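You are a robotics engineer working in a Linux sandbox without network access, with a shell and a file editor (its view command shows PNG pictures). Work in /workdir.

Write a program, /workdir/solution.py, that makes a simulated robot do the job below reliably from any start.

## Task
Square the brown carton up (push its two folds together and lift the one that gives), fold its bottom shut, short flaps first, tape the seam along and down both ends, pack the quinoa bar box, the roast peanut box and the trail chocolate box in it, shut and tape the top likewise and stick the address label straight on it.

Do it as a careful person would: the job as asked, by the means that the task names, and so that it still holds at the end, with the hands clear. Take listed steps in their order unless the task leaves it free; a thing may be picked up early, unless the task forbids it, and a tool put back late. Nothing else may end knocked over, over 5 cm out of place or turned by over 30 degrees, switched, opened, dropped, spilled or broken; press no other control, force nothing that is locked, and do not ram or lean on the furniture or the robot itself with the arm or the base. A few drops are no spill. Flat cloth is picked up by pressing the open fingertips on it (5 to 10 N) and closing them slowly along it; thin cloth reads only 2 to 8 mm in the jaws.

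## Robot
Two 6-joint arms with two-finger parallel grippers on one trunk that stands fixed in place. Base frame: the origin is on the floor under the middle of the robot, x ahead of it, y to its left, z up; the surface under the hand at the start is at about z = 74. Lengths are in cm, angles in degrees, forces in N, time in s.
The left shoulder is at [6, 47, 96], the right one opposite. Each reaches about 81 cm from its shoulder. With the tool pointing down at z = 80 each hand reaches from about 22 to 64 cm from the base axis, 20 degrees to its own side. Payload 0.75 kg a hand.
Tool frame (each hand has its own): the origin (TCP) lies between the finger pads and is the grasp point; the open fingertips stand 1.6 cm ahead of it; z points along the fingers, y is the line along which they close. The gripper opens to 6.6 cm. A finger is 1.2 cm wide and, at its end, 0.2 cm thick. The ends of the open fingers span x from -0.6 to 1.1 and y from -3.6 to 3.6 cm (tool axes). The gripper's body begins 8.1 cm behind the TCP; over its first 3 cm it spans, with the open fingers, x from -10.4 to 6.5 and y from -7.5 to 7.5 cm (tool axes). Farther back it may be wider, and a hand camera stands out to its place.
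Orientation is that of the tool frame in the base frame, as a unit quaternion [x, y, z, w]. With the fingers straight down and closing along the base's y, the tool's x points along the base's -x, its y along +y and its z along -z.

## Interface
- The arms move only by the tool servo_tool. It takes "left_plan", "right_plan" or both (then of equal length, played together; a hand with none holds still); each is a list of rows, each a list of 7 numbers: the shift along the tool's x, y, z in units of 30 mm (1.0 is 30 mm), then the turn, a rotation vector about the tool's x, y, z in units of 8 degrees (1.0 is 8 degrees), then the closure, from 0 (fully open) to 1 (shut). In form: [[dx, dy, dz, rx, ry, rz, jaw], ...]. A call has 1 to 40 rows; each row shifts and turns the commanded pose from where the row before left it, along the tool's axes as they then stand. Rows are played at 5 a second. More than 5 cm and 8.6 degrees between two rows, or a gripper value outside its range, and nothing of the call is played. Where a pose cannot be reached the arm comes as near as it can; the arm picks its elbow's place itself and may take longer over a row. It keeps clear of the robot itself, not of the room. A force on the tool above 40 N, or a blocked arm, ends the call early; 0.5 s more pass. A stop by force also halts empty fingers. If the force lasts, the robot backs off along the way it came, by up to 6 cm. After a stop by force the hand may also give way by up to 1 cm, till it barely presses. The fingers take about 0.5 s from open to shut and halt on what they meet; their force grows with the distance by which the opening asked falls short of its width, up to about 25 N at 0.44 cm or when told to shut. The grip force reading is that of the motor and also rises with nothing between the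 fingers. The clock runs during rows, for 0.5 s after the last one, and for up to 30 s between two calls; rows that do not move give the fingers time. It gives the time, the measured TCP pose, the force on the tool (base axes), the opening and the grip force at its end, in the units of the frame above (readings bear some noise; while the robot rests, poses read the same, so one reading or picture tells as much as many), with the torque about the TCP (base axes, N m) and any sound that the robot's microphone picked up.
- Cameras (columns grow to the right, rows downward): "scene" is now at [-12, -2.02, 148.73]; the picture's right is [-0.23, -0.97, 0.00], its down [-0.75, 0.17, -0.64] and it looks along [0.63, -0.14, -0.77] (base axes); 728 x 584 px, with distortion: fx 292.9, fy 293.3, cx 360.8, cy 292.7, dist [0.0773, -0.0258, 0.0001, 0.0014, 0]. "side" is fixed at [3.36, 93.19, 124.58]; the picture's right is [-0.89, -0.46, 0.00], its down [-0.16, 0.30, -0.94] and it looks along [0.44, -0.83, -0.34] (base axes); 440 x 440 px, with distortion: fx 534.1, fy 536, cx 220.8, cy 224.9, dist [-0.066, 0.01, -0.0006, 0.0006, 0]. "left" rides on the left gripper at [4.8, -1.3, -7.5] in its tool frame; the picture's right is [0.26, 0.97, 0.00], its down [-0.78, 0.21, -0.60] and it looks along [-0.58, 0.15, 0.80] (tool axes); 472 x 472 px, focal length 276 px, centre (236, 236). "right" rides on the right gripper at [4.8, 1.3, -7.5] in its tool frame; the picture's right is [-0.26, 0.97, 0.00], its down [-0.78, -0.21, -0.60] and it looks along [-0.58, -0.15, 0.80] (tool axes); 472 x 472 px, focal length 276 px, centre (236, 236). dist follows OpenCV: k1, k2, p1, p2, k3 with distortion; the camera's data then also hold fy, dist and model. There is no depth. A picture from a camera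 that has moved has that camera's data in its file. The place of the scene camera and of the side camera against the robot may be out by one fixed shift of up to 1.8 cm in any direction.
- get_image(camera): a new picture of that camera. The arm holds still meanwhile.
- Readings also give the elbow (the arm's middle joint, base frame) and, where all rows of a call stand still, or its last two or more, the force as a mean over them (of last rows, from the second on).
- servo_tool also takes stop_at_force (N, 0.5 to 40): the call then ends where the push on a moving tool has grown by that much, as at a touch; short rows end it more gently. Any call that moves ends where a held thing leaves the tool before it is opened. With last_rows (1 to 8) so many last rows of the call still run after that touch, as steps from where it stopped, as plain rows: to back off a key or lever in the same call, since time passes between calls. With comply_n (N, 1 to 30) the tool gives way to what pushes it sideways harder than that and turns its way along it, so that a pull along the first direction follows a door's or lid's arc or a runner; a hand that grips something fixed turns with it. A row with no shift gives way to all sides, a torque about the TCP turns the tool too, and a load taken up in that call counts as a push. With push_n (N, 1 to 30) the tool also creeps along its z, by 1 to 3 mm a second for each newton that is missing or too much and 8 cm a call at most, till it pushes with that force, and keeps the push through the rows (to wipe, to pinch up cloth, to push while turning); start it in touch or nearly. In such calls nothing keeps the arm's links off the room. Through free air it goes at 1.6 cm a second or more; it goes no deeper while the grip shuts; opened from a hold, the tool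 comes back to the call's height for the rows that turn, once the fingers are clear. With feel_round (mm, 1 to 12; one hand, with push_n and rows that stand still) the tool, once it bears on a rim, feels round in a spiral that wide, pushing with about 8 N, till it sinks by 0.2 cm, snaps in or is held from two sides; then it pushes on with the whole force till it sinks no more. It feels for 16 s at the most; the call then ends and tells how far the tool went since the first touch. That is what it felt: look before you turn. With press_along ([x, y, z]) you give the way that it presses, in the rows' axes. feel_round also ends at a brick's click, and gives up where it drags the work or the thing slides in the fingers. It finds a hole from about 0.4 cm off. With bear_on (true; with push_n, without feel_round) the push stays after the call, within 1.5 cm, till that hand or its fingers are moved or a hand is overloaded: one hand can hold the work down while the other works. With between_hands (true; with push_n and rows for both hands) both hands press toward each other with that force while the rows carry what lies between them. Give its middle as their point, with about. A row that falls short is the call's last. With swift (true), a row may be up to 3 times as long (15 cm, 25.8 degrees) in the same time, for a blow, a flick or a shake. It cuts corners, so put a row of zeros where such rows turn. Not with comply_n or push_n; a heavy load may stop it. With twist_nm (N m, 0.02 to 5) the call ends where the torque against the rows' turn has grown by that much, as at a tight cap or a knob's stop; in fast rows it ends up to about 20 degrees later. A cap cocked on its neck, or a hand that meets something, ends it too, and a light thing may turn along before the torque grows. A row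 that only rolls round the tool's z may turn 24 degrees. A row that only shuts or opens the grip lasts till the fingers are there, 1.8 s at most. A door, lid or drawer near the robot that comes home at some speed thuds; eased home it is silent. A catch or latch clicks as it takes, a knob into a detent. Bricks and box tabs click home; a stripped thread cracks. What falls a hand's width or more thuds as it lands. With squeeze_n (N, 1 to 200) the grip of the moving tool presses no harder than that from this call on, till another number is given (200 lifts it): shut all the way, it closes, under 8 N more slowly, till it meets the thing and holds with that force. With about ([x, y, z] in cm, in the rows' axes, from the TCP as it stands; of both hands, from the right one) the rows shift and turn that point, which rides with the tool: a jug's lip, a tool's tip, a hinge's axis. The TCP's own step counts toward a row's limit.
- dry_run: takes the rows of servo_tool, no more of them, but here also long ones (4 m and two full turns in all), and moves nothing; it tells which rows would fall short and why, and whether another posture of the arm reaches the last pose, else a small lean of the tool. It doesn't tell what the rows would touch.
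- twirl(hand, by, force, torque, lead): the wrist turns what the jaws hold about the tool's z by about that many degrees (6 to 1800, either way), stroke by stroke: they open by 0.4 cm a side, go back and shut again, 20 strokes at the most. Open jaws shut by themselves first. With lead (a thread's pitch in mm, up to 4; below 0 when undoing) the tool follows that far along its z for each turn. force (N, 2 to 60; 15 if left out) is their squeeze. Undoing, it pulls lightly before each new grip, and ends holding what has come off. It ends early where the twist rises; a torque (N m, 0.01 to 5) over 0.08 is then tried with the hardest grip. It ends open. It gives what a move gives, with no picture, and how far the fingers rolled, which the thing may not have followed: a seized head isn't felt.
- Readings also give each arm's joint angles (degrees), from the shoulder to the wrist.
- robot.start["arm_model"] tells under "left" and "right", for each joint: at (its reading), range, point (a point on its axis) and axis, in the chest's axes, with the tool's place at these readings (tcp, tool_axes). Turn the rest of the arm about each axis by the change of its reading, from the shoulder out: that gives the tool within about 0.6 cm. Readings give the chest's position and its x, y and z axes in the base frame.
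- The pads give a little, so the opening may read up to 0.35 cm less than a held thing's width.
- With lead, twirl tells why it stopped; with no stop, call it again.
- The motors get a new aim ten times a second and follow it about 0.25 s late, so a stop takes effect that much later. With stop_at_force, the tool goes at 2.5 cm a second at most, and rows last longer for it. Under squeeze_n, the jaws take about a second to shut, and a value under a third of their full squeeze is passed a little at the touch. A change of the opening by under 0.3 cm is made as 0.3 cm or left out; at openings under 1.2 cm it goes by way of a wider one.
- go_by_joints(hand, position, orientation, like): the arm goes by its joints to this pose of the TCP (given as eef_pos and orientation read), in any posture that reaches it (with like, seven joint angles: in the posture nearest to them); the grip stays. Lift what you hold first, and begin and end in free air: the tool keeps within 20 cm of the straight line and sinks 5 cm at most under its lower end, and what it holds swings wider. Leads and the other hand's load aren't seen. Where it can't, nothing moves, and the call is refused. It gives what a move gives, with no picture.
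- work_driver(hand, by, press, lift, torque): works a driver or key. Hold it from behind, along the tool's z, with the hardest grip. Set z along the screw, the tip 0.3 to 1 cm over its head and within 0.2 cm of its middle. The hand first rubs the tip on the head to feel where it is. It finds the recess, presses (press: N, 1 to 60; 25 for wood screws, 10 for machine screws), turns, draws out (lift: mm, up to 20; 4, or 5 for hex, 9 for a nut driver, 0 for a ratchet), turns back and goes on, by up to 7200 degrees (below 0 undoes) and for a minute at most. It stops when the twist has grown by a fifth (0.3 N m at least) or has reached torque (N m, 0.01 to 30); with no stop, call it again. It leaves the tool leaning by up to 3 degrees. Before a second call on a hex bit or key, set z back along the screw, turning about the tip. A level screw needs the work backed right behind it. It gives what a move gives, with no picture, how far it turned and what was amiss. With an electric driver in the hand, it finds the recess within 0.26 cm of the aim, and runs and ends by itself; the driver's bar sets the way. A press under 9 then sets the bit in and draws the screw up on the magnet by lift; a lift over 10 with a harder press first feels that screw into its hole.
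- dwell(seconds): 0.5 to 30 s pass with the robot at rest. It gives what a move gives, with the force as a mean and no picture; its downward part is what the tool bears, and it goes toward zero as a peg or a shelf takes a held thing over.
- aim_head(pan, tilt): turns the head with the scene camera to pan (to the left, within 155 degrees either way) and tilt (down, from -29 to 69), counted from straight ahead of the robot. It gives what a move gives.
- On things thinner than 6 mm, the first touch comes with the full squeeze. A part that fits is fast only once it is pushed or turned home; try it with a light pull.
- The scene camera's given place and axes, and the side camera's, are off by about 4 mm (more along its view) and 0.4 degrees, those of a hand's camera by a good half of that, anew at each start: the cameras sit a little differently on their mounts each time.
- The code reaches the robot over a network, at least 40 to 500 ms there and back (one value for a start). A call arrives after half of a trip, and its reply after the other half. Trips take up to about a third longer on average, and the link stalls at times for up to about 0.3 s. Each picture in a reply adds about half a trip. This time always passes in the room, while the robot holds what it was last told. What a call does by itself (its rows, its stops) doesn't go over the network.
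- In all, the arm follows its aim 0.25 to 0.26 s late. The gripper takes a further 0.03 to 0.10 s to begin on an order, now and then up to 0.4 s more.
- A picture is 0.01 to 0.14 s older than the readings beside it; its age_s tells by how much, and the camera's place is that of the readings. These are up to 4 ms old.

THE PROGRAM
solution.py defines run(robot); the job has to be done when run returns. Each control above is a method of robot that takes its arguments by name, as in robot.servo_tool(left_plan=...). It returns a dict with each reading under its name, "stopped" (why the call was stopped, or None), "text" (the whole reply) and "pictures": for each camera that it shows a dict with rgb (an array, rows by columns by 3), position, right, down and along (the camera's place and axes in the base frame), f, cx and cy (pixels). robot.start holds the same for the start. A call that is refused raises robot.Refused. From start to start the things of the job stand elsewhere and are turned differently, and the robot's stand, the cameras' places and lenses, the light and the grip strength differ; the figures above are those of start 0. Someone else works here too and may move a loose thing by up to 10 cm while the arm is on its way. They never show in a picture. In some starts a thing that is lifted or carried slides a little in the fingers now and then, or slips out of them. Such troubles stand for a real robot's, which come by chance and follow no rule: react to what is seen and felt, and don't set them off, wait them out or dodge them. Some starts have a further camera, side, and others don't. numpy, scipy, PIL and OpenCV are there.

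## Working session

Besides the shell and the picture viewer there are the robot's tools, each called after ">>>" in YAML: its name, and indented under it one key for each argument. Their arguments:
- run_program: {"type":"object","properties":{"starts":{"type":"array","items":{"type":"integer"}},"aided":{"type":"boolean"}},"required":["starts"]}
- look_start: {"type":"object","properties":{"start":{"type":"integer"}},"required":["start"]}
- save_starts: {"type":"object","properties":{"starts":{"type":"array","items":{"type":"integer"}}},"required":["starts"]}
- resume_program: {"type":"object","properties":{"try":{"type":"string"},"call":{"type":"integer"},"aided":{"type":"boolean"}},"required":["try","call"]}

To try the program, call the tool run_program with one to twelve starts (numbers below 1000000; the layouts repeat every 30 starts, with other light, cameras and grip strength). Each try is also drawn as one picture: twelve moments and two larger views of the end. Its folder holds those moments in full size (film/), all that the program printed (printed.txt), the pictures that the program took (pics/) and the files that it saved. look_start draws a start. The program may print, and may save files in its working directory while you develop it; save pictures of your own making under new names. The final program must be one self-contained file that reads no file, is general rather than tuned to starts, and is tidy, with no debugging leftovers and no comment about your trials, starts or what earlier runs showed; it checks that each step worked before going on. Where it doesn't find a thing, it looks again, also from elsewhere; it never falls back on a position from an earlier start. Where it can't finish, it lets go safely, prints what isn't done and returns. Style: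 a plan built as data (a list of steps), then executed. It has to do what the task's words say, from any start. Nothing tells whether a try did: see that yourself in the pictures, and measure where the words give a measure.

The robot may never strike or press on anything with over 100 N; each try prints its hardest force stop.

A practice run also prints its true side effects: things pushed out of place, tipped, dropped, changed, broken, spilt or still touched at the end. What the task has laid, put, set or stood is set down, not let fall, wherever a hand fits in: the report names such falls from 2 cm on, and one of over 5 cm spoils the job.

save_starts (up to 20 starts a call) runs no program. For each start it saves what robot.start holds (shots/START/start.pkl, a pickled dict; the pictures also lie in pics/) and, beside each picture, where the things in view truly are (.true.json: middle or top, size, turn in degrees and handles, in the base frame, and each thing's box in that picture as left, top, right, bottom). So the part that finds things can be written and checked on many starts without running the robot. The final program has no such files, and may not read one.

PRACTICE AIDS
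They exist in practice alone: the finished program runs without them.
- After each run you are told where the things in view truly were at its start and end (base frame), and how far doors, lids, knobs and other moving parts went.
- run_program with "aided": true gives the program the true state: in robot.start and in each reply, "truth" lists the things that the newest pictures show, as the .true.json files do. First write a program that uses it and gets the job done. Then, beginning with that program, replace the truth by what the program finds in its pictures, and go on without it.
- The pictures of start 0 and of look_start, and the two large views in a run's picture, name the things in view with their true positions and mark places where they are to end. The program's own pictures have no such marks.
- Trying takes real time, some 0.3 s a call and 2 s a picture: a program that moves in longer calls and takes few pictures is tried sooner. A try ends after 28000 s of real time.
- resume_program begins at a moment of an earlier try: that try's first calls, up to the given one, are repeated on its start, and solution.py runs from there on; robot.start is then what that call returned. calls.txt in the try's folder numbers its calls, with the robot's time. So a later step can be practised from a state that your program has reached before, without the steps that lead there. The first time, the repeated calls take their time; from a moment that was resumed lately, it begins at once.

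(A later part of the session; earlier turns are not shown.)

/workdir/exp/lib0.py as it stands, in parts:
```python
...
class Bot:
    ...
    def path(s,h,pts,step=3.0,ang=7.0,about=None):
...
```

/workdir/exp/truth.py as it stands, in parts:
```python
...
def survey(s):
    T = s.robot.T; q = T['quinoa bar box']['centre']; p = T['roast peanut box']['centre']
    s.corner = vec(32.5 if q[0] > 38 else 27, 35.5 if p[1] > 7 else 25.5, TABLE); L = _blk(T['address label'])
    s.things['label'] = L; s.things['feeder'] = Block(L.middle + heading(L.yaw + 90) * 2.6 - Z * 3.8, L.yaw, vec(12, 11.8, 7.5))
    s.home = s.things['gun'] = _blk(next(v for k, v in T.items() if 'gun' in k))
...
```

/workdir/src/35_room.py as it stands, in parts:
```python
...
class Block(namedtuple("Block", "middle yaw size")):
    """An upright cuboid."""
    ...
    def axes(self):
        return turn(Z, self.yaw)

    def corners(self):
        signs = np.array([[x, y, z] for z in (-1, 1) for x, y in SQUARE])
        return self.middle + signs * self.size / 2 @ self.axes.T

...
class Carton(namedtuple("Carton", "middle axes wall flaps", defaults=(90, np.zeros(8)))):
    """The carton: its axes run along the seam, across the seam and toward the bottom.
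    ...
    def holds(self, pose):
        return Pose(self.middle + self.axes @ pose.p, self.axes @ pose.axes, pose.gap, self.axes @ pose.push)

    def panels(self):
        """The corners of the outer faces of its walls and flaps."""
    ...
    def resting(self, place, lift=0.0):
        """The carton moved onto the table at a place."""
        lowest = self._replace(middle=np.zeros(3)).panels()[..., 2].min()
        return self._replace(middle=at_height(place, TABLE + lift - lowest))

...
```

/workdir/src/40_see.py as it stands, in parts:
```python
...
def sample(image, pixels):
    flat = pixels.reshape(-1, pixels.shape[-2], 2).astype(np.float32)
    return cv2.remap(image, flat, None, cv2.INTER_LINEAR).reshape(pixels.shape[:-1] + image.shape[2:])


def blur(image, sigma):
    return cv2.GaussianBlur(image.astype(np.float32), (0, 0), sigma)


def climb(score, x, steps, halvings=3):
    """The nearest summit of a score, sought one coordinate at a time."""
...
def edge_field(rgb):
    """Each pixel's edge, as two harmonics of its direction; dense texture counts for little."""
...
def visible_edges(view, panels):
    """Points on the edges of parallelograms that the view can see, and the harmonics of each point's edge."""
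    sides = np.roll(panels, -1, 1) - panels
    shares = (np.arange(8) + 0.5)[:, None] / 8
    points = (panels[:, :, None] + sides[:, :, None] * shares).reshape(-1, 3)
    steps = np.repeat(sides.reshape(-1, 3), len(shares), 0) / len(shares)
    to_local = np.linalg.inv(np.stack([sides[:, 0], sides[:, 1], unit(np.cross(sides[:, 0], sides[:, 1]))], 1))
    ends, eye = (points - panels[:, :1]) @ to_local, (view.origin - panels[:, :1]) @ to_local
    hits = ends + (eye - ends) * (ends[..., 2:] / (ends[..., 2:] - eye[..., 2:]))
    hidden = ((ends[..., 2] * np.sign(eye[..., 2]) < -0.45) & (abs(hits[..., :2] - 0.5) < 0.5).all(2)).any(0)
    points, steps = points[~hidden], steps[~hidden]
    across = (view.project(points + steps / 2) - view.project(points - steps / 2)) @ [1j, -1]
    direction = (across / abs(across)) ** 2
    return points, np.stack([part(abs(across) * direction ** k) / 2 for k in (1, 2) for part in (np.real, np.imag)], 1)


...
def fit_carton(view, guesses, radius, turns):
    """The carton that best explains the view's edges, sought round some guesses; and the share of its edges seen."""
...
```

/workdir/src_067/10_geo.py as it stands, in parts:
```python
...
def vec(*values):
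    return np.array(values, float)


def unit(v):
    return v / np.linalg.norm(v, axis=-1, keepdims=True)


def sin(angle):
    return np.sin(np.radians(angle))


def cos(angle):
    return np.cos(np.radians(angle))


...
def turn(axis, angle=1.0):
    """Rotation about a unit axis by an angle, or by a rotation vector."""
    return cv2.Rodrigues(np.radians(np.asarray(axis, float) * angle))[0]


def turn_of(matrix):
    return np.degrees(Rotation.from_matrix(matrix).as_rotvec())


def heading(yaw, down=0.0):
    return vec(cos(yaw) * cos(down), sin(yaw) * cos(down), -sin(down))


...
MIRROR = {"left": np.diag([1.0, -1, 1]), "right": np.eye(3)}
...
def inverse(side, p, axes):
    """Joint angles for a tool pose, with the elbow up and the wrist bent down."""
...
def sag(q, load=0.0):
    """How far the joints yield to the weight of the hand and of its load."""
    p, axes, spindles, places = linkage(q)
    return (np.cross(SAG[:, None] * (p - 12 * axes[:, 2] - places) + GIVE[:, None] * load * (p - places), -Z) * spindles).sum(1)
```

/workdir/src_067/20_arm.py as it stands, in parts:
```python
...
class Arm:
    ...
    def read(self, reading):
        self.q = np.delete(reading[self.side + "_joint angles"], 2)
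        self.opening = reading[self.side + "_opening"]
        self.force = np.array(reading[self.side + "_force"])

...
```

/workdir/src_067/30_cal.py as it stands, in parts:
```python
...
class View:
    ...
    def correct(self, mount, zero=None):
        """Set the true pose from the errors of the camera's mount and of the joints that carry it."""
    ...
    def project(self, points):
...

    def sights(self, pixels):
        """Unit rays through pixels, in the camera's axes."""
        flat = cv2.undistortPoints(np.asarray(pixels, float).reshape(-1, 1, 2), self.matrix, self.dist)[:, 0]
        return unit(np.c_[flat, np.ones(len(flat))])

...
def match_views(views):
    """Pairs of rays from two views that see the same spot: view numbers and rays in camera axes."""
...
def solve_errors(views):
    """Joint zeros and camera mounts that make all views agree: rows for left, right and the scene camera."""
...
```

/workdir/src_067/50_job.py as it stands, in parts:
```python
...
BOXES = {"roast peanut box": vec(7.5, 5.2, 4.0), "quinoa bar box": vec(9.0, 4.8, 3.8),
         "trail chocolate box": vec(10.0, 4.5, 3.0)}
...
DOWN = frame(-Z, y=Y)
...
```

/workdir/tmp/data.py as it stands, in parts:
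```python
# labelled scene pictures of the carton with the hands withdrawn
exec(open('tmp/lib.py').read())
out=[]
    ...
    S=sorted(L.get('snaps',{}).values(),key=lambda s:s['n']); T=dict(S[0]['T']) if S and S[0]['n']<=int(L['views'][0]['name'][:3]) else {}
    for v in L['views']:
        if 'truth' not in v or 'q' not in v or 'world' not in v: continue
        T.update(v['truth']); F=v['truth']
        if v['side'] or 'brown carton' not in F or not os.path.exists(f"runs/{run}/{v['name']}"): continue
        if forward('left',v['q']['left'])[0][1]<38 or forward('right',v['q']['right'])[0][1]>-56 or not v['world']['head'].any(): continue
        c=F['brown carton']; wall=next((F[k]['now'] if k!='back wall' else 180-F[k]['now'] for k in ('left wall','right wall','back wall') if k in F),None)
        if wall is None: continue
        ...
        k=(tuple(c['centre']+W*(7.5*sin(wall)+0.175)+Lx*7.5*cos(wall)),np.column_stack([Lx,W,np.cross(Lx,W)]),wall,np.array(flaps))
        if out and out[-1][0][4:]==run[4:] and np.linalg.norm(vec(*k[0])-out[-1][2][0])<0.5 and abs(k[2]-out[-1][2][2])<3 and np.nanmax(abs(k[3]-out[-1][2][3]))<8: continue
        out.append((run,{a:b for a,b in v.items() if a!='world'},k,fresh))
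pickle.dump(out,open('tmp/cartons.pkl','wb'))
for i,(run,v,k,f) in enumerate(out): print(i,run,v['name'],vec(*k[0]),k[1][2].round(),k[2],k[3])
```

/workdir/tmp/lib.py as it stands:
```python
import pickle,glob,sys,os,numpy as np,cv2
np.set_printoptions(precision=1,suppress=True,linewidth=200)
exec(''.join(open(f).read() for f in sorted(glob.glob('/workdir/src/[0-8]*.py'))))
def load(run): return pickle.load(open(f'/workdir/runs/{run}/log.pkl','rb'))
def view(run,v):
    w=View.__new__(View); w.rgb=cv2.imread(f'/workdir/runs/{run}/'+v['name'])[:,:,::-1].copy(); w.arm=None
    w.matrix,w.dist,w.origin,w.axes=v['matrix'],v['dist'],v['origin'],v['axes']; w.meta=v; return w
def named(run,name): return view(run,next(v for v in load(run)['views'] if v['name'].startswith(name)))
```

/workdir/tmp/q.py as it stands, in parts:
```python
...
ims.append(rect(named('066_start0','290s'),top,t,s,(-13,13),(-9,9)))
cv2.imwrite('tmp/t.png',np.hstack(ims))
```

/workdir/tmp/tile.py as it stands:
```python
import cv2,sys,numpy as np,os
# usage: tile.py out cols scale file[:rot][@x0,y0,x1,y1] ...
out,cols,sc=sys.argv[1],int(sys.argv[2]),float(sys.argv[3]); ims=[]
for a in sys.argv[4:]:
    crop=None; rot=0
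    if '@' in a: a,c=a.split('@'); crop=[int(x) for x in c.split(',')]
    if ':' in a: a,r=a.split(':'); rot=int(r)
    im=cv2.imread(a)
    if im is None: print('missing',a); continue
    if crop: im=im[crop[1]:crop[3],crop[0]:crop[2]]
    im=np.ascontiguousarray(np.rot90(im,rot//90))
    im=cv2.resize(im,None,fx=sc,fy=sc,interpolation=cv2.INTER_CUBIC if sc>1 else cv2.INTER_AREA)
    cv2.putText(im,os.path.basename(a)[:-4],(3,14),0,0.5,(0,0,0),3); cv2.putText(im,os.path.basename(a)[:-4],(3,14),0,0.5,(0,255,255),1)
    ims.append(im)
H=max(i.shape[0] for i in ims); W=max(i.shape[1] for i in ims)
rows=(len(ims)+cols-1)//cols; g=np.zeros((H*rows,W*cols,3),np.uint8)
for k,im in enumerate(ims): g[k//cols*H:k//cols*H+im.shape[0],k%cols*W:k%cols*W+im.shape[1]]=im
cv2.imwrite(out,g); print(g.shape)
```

```bash
cd /workdir && python3 - <<'E'
s=open('tmp/data.py').read()
s=s.replace("for v in L['views']:\n","for v,nx in zip(L['views'],L['views'][1:]+L['views'][-1:]):\n")
s=s.replace("or 'brown carton' not in F or","or")
a=s.index("        c=F['brown carton']"); b=s.index("        if out and")
s=s[:a]+'''        sn=[x for x in S if 0<=int(v['name'][:3])-x['n']<=1]
        if sn: T.update(sn[0]['T']); T.update(F)
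        wall=next((D[k]['now'] if k!='back wall' else 180-D[k]['now'] for D in (F,T) for k in ('left wall','right wall','back wall') if k in D),None)
        if wall is None: continue
        flaps=[T.get(f'{s} {e} flap',{}).get('now',0) for e in ('bottom','top') for s in ('front','back','right','left')]
        fresh=[f'{s} {e} flap' in F for e in ('bottom','top') for s in ('front','back','right','left')]
        c=F.get('brown carton')
        if c and c['centre'][2]<75:
            Lx=heading(c['yaw']); k=(tuple(c['centre']+Z*(7.5*sin(wall)+0.175)+Lx*7.5*cos(wall)),np.column_stack([Lx,Z,np.cross(Lx,Z)]),wall,np.zeros(8))
        elif v['name'][3:]=='s.png' and 'carton' in nx['world'] and ('carton' not in v['world'] or (v['world']['carton'][1]!=nx['world']['carton'][1]).any()):
            _,m,A=nx['world']['carton'][:3]
            if A[2,2]>-0.7: flaps[4:]=[0]*4
            if A[2,2]<0.7 and abs(A[2,1])<0.7: flaps[:4]=[90]*4
            k=(tuple(m),A,wall,np.array(flaps))
        else: continue
'''+s[b:].replace("<0.5","<0.2")
open('tmp/data.py','w').write(s)
E
python3 tmp/data.py | wc -l
cat > tmp/tc.py <<'E'
exec(open('tmp/lib.py').read())
import time
D=pickle.load(open('tmp/cartons.pkl','rb')); rng=np.random.default_rng(0); ims=[]
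pick=[int(a) for a in sys.argv[1:]]
for i,(run,v,k,fresh) in enumerate(D):
    if pick and i not in pick: continue
    w=view(run,v); t=Carton(vec(*k[0]),*k[1:]); t0=time.process_time()
    g=t._replace(middle=t.middle+heading(rng.uniform(0,360))*rng.uniform(0,9),axes=turn(Z,rng.uniform(-12,12))@t.axes,flaps=np.clip(t.flaps,-45,90).round(-1),wall=90 if t.wall>70 else t.wall)
    gs=[g._replace(wall=a) for a in (2,14,24,40,60,78,90)] if abs(t.axes[2,1])>0.7 else [g]
    f,q=fit_carton(w,gs,12,range(-20,21,4))
    print(i,run[:3],v['name'][:-4],'d',f.middle-t.middle,'yaw %.1f wall %.1f q %.2f'%(turn_of(f.axes@t.axes.T)[2],f.wall-t.wall,q),(f.flaps-t.flaps)[np.array(fresh)&np.repeat([t.axes[2,2]>.7,t.axes[2,2]<-.7],4)].round().astype(int),'%.1fs'%(time.process_time()-t0))
    if pick:
        c=w.project(f.middle).astype(int); im=cv2.resize(w.rgb[c[1]-80:c[1]+80,c[0]-90:c[0]+90,::-1],None,fx=3,fy=3,interpolation=cv2.INTER_CUBIC)
        for p in w.project(visible_edges(w,f.panels())[0]): cv2.circle(im,tuple(((p-c+[90,80])*3+1).round().astype(int).tolist()),1,(255,0,0),-1)
        ims.append(im)
if pick:
    ims+=[0*ims[0]]*(-len(ims)%3); cv2.imwrite('tmp/t.png',np.vstack([np.hstack(ims[k:k+3]) for k in range(0,len(ims),3)]))
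E
python3 tmp/tc.py
```

```text
63
0 022 029s d [ 0.5 -0.5 -0.2] yaw -1.0 wall -1.0 q 0.49 [] 2.1s
1 022 075s d [ 0.1 -0.4 -0.1] yaw -0.1 wall -0.5 q 0.46 [] 2.0s
2 022 096s d [ 0.  -0.4 -0. ] yaw 0.0 wall 0.0 q 0.45 [] 2.0s
3 026 125srest d [-0.2 -0.3 -0. ] yaw 0.1 wall 0.2 q 0.53 [] 2.0s
4 027 138sup d [-0.1 -0.2 -0. ] yaw -0.5 wall 0.5 q 0.56 [] 2.1s
5 028 128s d [-0.2 -0.3 -0. ] yaw 0.2 wall 0.4 q 0.53 [] 2.2s
6 032 179s d [ 0.2 -0.3 -0.1] yaw -0.6 wall 0.1 q 0.64 [] 3.2s
7 034 139s d [ 0.2  1.1 -0.1] yaw -0.5 wall 10.9 q 0.52 [86] 3.3s
8 034 147s d [ 0.1 -0.2 -0.1] yaw -0.6 wall 0.5 q 0.60 [] 3.3s
9 034 157s d [ 0.4  0.1 -0.1] yaw 0.6 wall -2.2 q 0.58 [92] 3.4s
10 040 147s d [ 0.1 -0.2 -0.1] yaw -0.3 wall -0.3 q 0.60 [] 3.3s
11 040 157s d [ 0.3 -0.3 -0.1] yaw -0.1 wall -0.7 q 0.60 [4] 3.4s
12 041 139s d [ 0.2  1.1 -0.1] yaw 0.4 wall 9.9 q 0.51 [88] 3.8s
13 041 151s d [ 0.1 -0.3 -0.1] yaw -1.0 wall 0.8 q 0.57 [0] 3.6s
14 041 161s d [ 0.1 -0.2 -0.1] yaw -0.1 wall -1.5 q 0.63 [] 3.7s
15 042 139s d [ 0.2  1.1 -0.1] yaw -0.5 wall 11.2 q 0.52 [86] 3.7s
16 042 152s d [ 0.3 -0.3 -0.1] yaw -0.9 wall -0.0 q 0.54 [] 3.5s
17 042 162s d [ 0.2 -0.3 -0.1] yaw 0.2 wall -1.0 q 0.57 [4] 3.6s
18 044 139s d [ 0.2  1.1 -0.1] yaw -0.4 wall 10.9 q 0.52 [86] 3.7s
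19 044 180s d [ 0.2 -0.2 -0.1] yaw -1.0 wall 0.6 q 0.55 [] 3.6s
20 046 190s d [ 0.2 -0.3 -0.1] yaw -0.1 wall -0.9 q 0.62 [3] 3.4s
21 051 272s d [ 0.3 -0.2 -0.1] yaw -0.6 wall -0.9 q 0.61 [] 3.9s
22 052 287s d [ 0.3 -0.5  0.4] yaw -1.2 wall 2.6 q 0.44 [] 0.9s
23 052 299s d [ 0.4 -0.3  0.1] yaw -0.2 wall 0.3 q 0.38 [0] 3.7s
24 053 387s d [ 0.4 -0.1  0.1] yaw -0.3 wall 0.8 q 0.46 [2] 3.5s
25 053 397s d [ 0.2 -0.4  0.1] yaw 0.4 wall 0.6 q 0.45 [] 3.6s
26 053 445s d [ 0.3 -0.2  0.1] yaw -0.6 wall 0.3 q 0.47 [] 4.1s
27 053 455s d [-0.1 -0.3  0.1] yaw -0.4 wall 1.1 q 0.55 [] 4.0s
28 057 588s d [ 0.1 -0.3  0.1] yaw -0.4 wall 1.1 q 0.63 [] 3.6s
29 058 029s d [ 0.7 -0.5 -0.2] yaw -0.3 wall -1.0 q 0.55 [] 2.3s
30 058 075s d [ 0.6 -0.3 -0.2] yaw 0.1 wall -1.0 q 0.45 [] 2.4s
31 058 082s d [ 0.5 -0.3 -0.2] yaw -0.8 wall -1.0 q 0.46 [] 2.3s
32 058 029s d [-0.  -0.1 -0.2] yaw -0.6 wall -1.0 q 0.51 [] 2.1s
33 058 081s d [-0.5  0.2 -0.2] yaw 0.1 wall -1.0 q 0.53 [] 2.3s
34 058 104srest d [-0.6  0.5  0.1] yaw -0.4 wall 0.4 q 0.51 [] 2.6s
35 058 115s d [-0.7  0.4  0.2] yaw -0.7 wall 1.1 q 0.50 [] 2.3s
36 058 051s d [ 0.2 -0.3 -0.2] yaw -0.3 wall -1.0 q 0.51 [] 2.4s
37 058 075s d [-0.3 -0.1 -0.1] yaw 0.9 wall -0.2 q 0.48 [] 2.2s
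38 058 098srest d [-0.5  0.3 -0. ] yaw 0.3 wall -3.2 q 0.47 [] 2.3s
39 058 109s d [-0.3  0.8 -0.1] yaw 0.6 wall 6.0 q 0.61 [88] 3.8s
40 058 157s d [-0.2  0.1 -0.1] yaw 0.2 wall 1.1 q 0.65 [] 4.1s
41 058 167s d [-0.1 -0.  -0.1] yaw 0.3 wall -0.9 q 0.64 [] 3.9s
42 059 029s d [ 0.6 -0.5 -0.2] yaw -0.5 wall -1.0 q 0.56 [] 2.2s
43 059 078s d [ 0.4 -0.3 -0.2] yaw 0.0 wall -1.0 q 0.49 [] 2.5s
44 059 088s d [ 0.4 -0.3 -0.1] yaw 0.2 wall -0.8 q 0.45 [] 2.5s
45 059 108s d [ 0.4 -0.3 -0.2] yaw -0.5 wall -1.0 q 0.56 [] 2.4s
46 059 125srest d [ 0.4 -0.3 -0.2] yaw -0.2 wall -1.0 q 0.54 [] 2.7s
47 060 110s d [ 0.4 -0.3 -0.2] yaw -0.5 wall -1.0 q 0.55 [] 2.4s
48 064 121sopen d [ 0.3 -0.3 -0.1] yaw -0.5 wall -0.7 q 0.52 [] 2.5s
49 064 136srest d [ 0.1 -0.2 -0. ] yaw 0.4 wall -0.2 q 0.49 [] 2.4s
50 064 147s d [ 0.2 -0.1 -0.1] yaw -0.6 wall 0.5 q 0.60 [1] 3.7s
51 064 195s d [ 0.4 -0.1 -0.1] yaw -0.6 wall -0.4 q 0.62 [3] 4.3s
52 064 205s d [ 0.3 -0.1 -0.1] yaw 0.3 wall -1.4 q 0.53 [5] 3.4s
53 066 243s d [ 0.6 -0.1 -0.1] yaw 0.3 wall -0.9 q 0.65 [] 3.7s
54 066 291s d [ 0.5 -0.2 -0.1] yaw 0.1 wall -0.8 q 0.63 [] 4.0s
55 066 306s d [ 0.6 -0.  -0.1] yaw -0.3 wall -0.6 q 0.49 [] 0.9s
56 066 319s d [ 0.5 -0.1  0.1] yaw 0.3 wall 0.2 q 0.46 [0] 3.9s
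57 066 394s d [ 0.6 -0.2  0.1] yaw -0.1 wall -0.5 q 0.38 [-1] 4.5s
58 066 404s d [ 0.7 -0.1  0.1] yaw -1.0 wall -0.5 q 0.50 [1] 3.7s
59 066 452s d [ 0.7 -0.3  0.1] yaw 0.7 wall 1.8 q 0.51 [] 4.0s
60 066 462s d [ 0.1 -0.2  0.1] yaw -0.1 wall 0.5 q 0.53 [3] 3.6s
61 066 500s d [ 0.2 -0.2  0.1] yaw -0.2 wall 0.0 q 0.60 [] 3.7s
62 066 547s d [ 0.3 -0.   0.1] yaw 0.2 wall 1.9 q 0.65 [-2  5] 4.5s
```

```bash
cd /workdir && cat > tmp/cal.py <<'E'
exec(open('tmp/lib.py').read())
import time,types
np.set_printoptions(precision=2)
def survey(run):
    L=load(run); out=[]
    for v in L['views'][:17]:
        w=view(run,v); w.given=w.origin,w.axes
        if v['side']: w.arm=types.SimpleNamespace(side=v['side']); w.q=v['q'][v['side']]
        out.append(w)
    return out
RUNS=['022_start3','058_start0','059_start0','058_start1','058_start7']
if __name__=='__main__':
  for run in RUNS:
    V=survey(run); t=time.time(); e,n,m=solve_errors(V); print(run,n,m,round(time.time()-t),'\n',e)
    i,j,a,b=match_views(V); O=np.array([v.origin for v in V]); A=np.array([v.axes for v in V])
    u,v=np.einsum('kij,kj->ki',A[i],a),np.einsum('kij,kj->ki',A[j],b); nn=np.cross(u,v); s=(np.cross(O[j]-O[i],v)*nn).sum(1)/(nn*nn).sum(1); P=O[i]+u*s[:,None]
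    ok=(abs(P[:,2]-74)<2)&(np.linalg.norm(nn,axis=1)>0.1)&(abs(((O[j]-O[i])*unit(nn)).sum(1))<0.2)
    print('table pts',ok.sum(),np.histogram(P[ok,2]-74,np.arange(-2,2.1,.25))[0],'scene',(ok&(i==0)).sum())
    ok=(abs(P[:,2])<8)&(np.linalg.norm(nn,axis=1)>0.1); print('floor',ok.sum(),np.median(P[ok,2]))
    ok=(abs(P[:,2]-83.5)<2)&(P[:,0]<18); print('platform',ok.sum(),np.median(P[ok,2]))
E
python3 tmp/cal.py 2>&1 | grep -v Warn; python3 tmp/tile.py tmp/t.png 6 0.55 $(ls runs/058_start1/0[0-2]*[lr].png | head -16)
```

```text
  return _methods._mean(a, axis=axis, dtype=dtype,
  ret = ret.dtype.type(ret / rcount)
022_start3 3120 3464 20 
 [[ 0.07 -0.07 -0.21  0.23 -0.06 -0.01 -0.04 -0.23  0.08  1.64 -2.05 -3.48]
 [-0.11 -0.04  0.08 -0.11 -0.    0.02 -0.8  -0.05 -0.1   0.91  0.71  0.82]
 [ 0.49  0.63  0.15 -0.05  0.34  0.11  0.    0.    0.    0.    0.    0.  ]]
table pts 262 [ 2  1  1  0  1  2  3 15 16 11 26 48 35 40 32 29] scene 53
floor 29 2.0836980632317648
platform 2 84.94086246739884
058_start0 4490 4983 31 
 [[-0.24 -0.   -0.21 -0.04  0.15  0.15 -0.37 -0.03 -0.29  2.27 -2.07 -1.73]
 [-0.04 -0.07  0.67  0.06  0.1   0.08 -0.09 -0.09 -0.03 -0.67 -1.11  0.49]
 [-0.83 -0.73  1.68  0.01 -0.13  0.16  0.    0.    0.    0.    0.    0.  ]]
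table pts 388 [ 1  1  1  0  4  3  6 23 34 61 41 38 37 36 53 49] scene 63
floor 123 0.07352975056321043
platform 0 nan
059_start0 4345 4842 36 
 [[-0.23  0.01 -0.26 -0.06  0.15  0.15 -0.38 -0.01 -0.3   2.29 -2.06 -1.75]
 [-0.04 -0.07  0.65  0.05  0.08  0.07 -0.09 -0.09 -0.01 -0.68 -1.13  0.49]
 [-0.99 -0.79  1.43 -0.04 -0.07  0.13  0.    0.    0.    0.    0.    0.  ]]
table pts 340 [ 2  0  2  3  4  2 13 19 16 40 35 30 33 33 55 53] scene 54
floor 100 0.37454230599595206
platform 0 nan
058_start1 3192 3602 23 
 [[-0.27 -0.16  0.08  0.09 -0.07  0.   -0.18  0.13 -0.37 -0.01  2.03 -2.05]
 [ 0.02 -0.08  0.53 -0.11 -0.07 -0.04 -0.85  0.11 -0.47  3.33  1.19  1.08]
 [-0.3  -0.02  0.56 -0.03 -0.29 -0.01  0.    0.    0.    0.    0.    0.  ]]
table pts 250 [ 1  1  0  0  3  6  4 12 25 29 36 37 24 27 16 29] scene 27
floor 126 -0.18591892426545087
platform 0 nan
058_start7 3103 3533 27 
 [[ 0.06  0.23  0.03  0.02 -0.    0.02 -0.87 -0.23  0.19  1.69  0.84 -2.27]
 [-0.1  -0.14 -0.09 -0.18 -0.2  -0.14  1.36 -0.14  0.27 -3.26 -0.92  0.31]
 [-0.11  0.21  1.13  0.03 -0.12  0.06  0.    0.    0.    0.    0.    0.  ]]
table pts 299 [ 0  1  1  3  4  1  3 16 15 19 44 41 52 32 29 38] scene 65
floor 36 2.7267655208967057
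platform 1 84.76124803361728
(780, 1560, 3)
```

View /workdir/tmp/t.png

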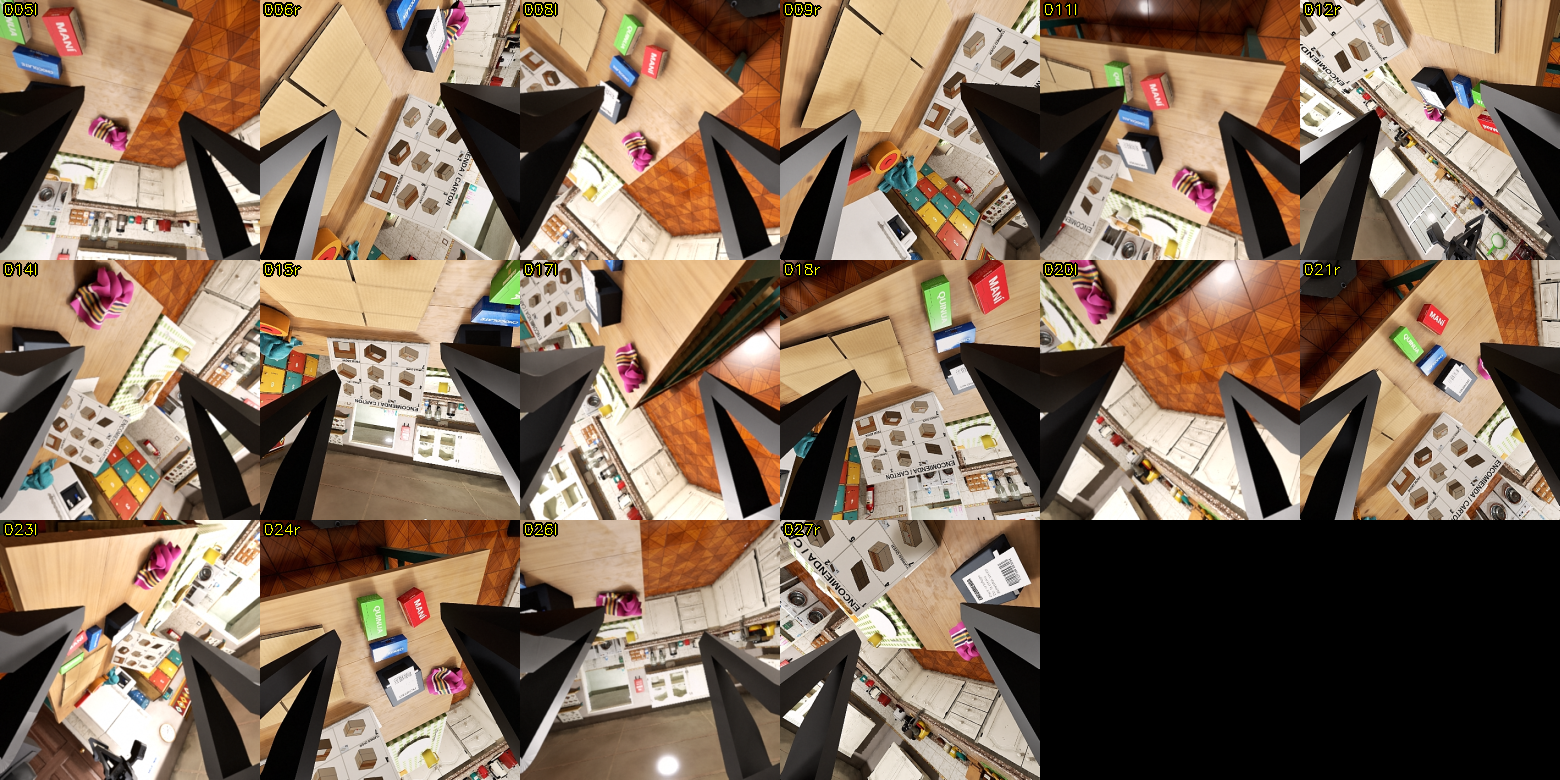

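```bash
cd /workdir && cat > tmp/cal2.py <<'E'
exec(open('tmp/cal.py').read().split("if __name__")[0])
def box_panels(b):
    c=b.corners(); return np.array([c[4:]]+[c[[k,(k+1)%4,(k+1)%4+4,k+4]] for k in range(4)])
def truth_panels(V):
    T={}
    for v in V: T.update(v.meta['truth'])
    c=T['brown carton']; Lx=heading(c['yaw']); k=Carton(c['centre']+Z*(7.5*sin(2)+0.175)+Lx*7.5*cos(2),np.column_stack([Lx,Z,np.cross(Lx,Z)]),2)
    B=[box_panels(Block(vec(*T[n]['centre']),T[n]['yaw'],vec(*T[n]['size']))) for n in BOXES]; l=T['address label']
    return k.resting(k.middle).panels(),np.vstack(B+[box_panels(Block(vec(*l['centre']),l['yaw'],vec(*l['size'])))[:1]])
def report(V):
    P=truth_panels(V); out=''
    for v in V:
        if not hasattr(v,'f'): f=edge_field(v.rgb); v.f=[blur(f,s)-blur(f,4*s+2) for s in (4,2,0.9)]
    for side in ('left','right',None):
        W=[v for v in V if (v.arm and v.arm.side)==side]
        for Q in ([np.vstack(P)] if side else P):
            E=[visible_edges(v,Q) for v in W]; x=np.zeros(3)
            for k in range(0 if side else 1,3): x=climb(lambda x:sum((sample(v.f[k],v.project(p+x))*h).sum() for v,(p,h) in zip(W,E)),x,vec(.2,.2,.2*bool(side)),3)[1]
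            out+=f' {(side or "s")[0]}{x}'
    return out
def solve(views,M,flex=0,back=0):
    first,second,a,b=M
    joints,mount=[0.6,0.6,0.6,2.0,2.0,2.0],[0.2,0.2,0.35,0.2,0.2,0.2]
    ex=[flex+1e-9]*4+[back+1e-9]*6
    spread=np.array([mount+joints+ex,mount+joints+ex,[1.2,1.2,1.2,0.4,0.4,0.4]+[1e-6]*16])
    for k,v in enumerate(views):
        if v.arm: v.sag=sag(v.q); v.dir=np.sign(v.q-views[k-2].q) if k>2 else np.sign(v.q-inverse(v.arm.side,MIRROR[v.arm.side]@vec(30,-44 if k==1 else -62,104),DOWN))
    def misses(x):
        errors=x.reshape(3,-1)*spread
        for view in views:
            row=errors[2 if view.arm is None else int(view.arm.side=="right")]
            view.correct(row[:6],view.arm and row[6:12]+np.r_[0,errors[0,12:16],0]*view.sag+errors[0,16:]*view.dir)
        origins,axes=np.array([v.origin for v in views]),np.array([v.axes for v in views])
        base=unit(origins[second]-origins[first])
        u,v=np.einsum("kij,kj->ki",axes[first],a),np.einsum("kij,kj->ki",axes[second],b)
        nu,nv=np.cross(base,u),np.cross(base,v)
        return 280*(nu*v).sum(1)/np.sqrt((nu*nu).sum(1)+(nv*nv).sum(1)+1e-4)
    x=np.zeros(spread.size)
    for scale in (20,6,2,0.8,0.5):
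        weight=0.6/(1+(misses(x)/scale)**2)
        x=least_squares(lambda y:np.r_[misses(y)*weight,y],x,max_nfev=3).x
    return x.reshape(3,-1)*spread,np.median(abs(misses(x)))
def matches(run,V):
    f=f'tmp/m_{run}.pkl'
    if not os.path.exists(f): pickle.dump(match_views(V),open(f,'wb'))
    return pickle.load(open(f,'rb'))
if __name__=='__main__':
  for run in sys.argv[1:]:
    V=survey(run); M=matches(run,V)
    for flex,back in ((0,0),(0.5,0),(0.5,0.3)):
        e,m=solve(V,M,flex,back); print(run,flex,back,'med %.3f'%m,report(V),e[0,12:16] if flex else '',e[0,16:] if back else '')
E
export OMP_NUM_THREADS=1 OPENBLAS_NUM_THREADS=1; (python3 tmp/cal2.py 022_start3 058_start0 > tmp/o1 2>&1 &  python3 tmp/cal2.py 058_start1 058_start7 > tmp/o2 2>&1; wait); cat tmp/o1 tmp/o2
```

```text
<string>:551: RuntimeWarning: invalid value encountered in divide
022_start3 0 0 med 0.191  l[0. 0. 0.] r[0. 0. 0.] s[ 0.3 -0.5  0. ] s[ 0.42 -0.28  0.  ]  
022_start3 0.5 0 med 0.190  l[0. 0. 0.] r[0. 0. 0.] s[ 0.28 -0.5   0.  ] s[ 0.43 -0.28  0.  ] [-0.05  0.06  0.01  0.06] 
022_start3 0.5 0.3 med 0.177  l[0. 0. 0.] r[0. 0. 0.] s[ 0.25 -0.53  0.  ] s[ 0.43 -0.3   0.  ] [ 0.01  0.04 -0.03  0.12] [-0.01 -0.01 -0.01 -0.03 -0.   -0.  ]
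058_start0 0 0 med 0.202  l[0. 0. 0.] r[0. 0. 0.] s[ 0.55 -0.4   0.  ] s[ 0.5  -0.23  0.  ]  
058_start0 0.5 0 med 0.189  l[0. 0. 0.] r[0. 0. 0.] s[ 0.58 -0.4   0.  ] s[ 0.5 -0.2  0. ] [-0.19 -0.29 -0.01  0.17] 
058_start0 0.5 0.3 med 0.186  l[0. 0. 0.] r[0. 0. 0.] s[ 0.58 -0.35  0.  ] s[ 0.53 -0.18  0.  ] [-0.21 -0.24 -0.03  0.24] [ 0.    0.02 -0.01 -0.    0.02  0.01]
<string>:551: RuntimeWarning: invalid value encountered in divide
058_start1 0 0 med 0.201  l[0. 0. 0.] r[0. 0. 0.] s[-0.23  0.07  0.  ] s[-0.35  0.35  0.  ]  
058_start1 0.5 0 med 0.198  l[0. 0. 0.] r[0. 0. 0.] s[-0.2   0.05  0.  ] s[-0.35  0.35  0.  ] [ 0.06 -0.23 -0.02  0.05] 
058_start1 0.5 0.3 med 0.197  l[0. 0. 0.] r[0. 0. 0.] s[-0.25  0.03  0.  ] s[-0.42  0.35  0.  ] [ 0.09 -0.17 -0.02  0.16] [-0.03  0.01 -0.01 -0.01  0.02  0.01]
058_start7 0 0 med 0.213  l[0. 0. 0.] r[0. 0. 0.] s[ 0.05 -0.23  0.  ] s[-0.18  0.12  0.  ]  
058_start7 0.5 0 med 0.211  l[0. 0. 0.] r[0. 0. 0.] s[-0.02 -0.23  0.  ] s[-0.23  0.12  0.  ] [0.02 0.15 0.11 0.05] 
058_start7 0.5 0.3 med 0.208  l[0. 0. 0.] r[0. 0. 0.] s[ 0.03 -0.25  0.  ] s[-0.2   0.12  0.  ] [-0.04  0.15  0.1   0.14] [-0.02  0.01  0.01 -0.01  0.   -0.01]
```

```bash
cd /workdir && python3 - <<'E'
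s=open('src/40_see.py').read()
s=s.replace("    points, steps = points[~hidden], steps[~hidden]\n","    seen = ~hidden & view.holds(points)\n    points, steps = points[seen], steps[seen]\n")
open('src/40_see.py','w').write(s)
s=open('src/30_cal.py').read()
s=s.replace("    def sights(","""    def holds(self, points):
        pixels = self.project(points)
        return (pixels > 2).all(-1) & (pixels < np.subtract(self.rgb.shape[1::-1], 3)).all(-1)

    def sights(""")
open('src/30_cal.py','w').write(s)
s=open('tmp/cal2.py').read()
s=s.replace("for v,(p,h) in zip(W,E))","for v,(p,h) in zip(W,E) if len(p))").replace(",(0.5,0.3))",")")
open('tmp/cal2.py','w').write(s)
E
export OMP_NUM_THREADS=1 OPENBLAS_NUM_THREADS=1; (python3 tmp/cal2.py 022_start3 058_start0 > tmp/o1 2>&1 &  python3 tmp/cal2.py 058_start1 058_start7 > tmp/o2 2>&1; wait); cat tmp/o1 tmp/o2
```

```text
022_start3 0 0 med 0.191  l[ 0.43 -0.33  0.  ] r[ 0.33 -0.28  0.03] s[ 0.3 -0.5  0. ] s[ 0.42 -0.28  0.  ]  
022_start3 0.5 0 med 0.190  l[ 0.43 -0.33  0.  ] r[ 0.35 -0.28  0.  ] s[ 0.28 -0.5   0.  ] s[ 0.43 -0.28  0.  ] [-0.05  0.06  0.01  0.06] 
058_start0 0 0 med 0.202  l[ 0.53 -0.12  0.08] r[ 0.5  -0.33  0.05] s[ 0.55 -0.4   0.  ] s[ 0.5  -0.23  0.  ]  
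058_start0 0.5 0 med 0.189  l[ 0.65 -0.15  0.  ] r[ 0.7  -0.25 -0.08] s[ 0.58 -0.4   0.  ] s[ 0.5 -0.2  0. ] [-0.19 -0.29 -0.01  0.17] 
058_start1 0 0 med 0.201  l[-0.45  0.28  0.15] r[-0.38  0.33  0.05] s[-0.23  0.07  0.  ] s[-0.35  0.35  0.  ]  
058_start1 0.5 0 med 0.198  l[-0.43  0.23  0.1 ] r[-0.4   0.3   0.08] s[-0.2   0.05  0.  ] s[-0.35  0.35  0.  ] [ 0.06 -0.23 -0.02  0.05] 
058_start7 0 0 med 0.213  l[-0.08  0.13 -0.05] r[-0.05  0.15  0.03] s[ 0.05 -0.23  0.  ] s[-0.18  0.12  0.  ]  
058_start7 0.5 0 med 0.211  l[-0.1   0.15 -0.08] r[-0.07  0.12 -0.03] s[-0.02 -0.23  0.  ] s[-0.23  0.12  0.  ] [0.02 0.15 0.11 0.05] 
```

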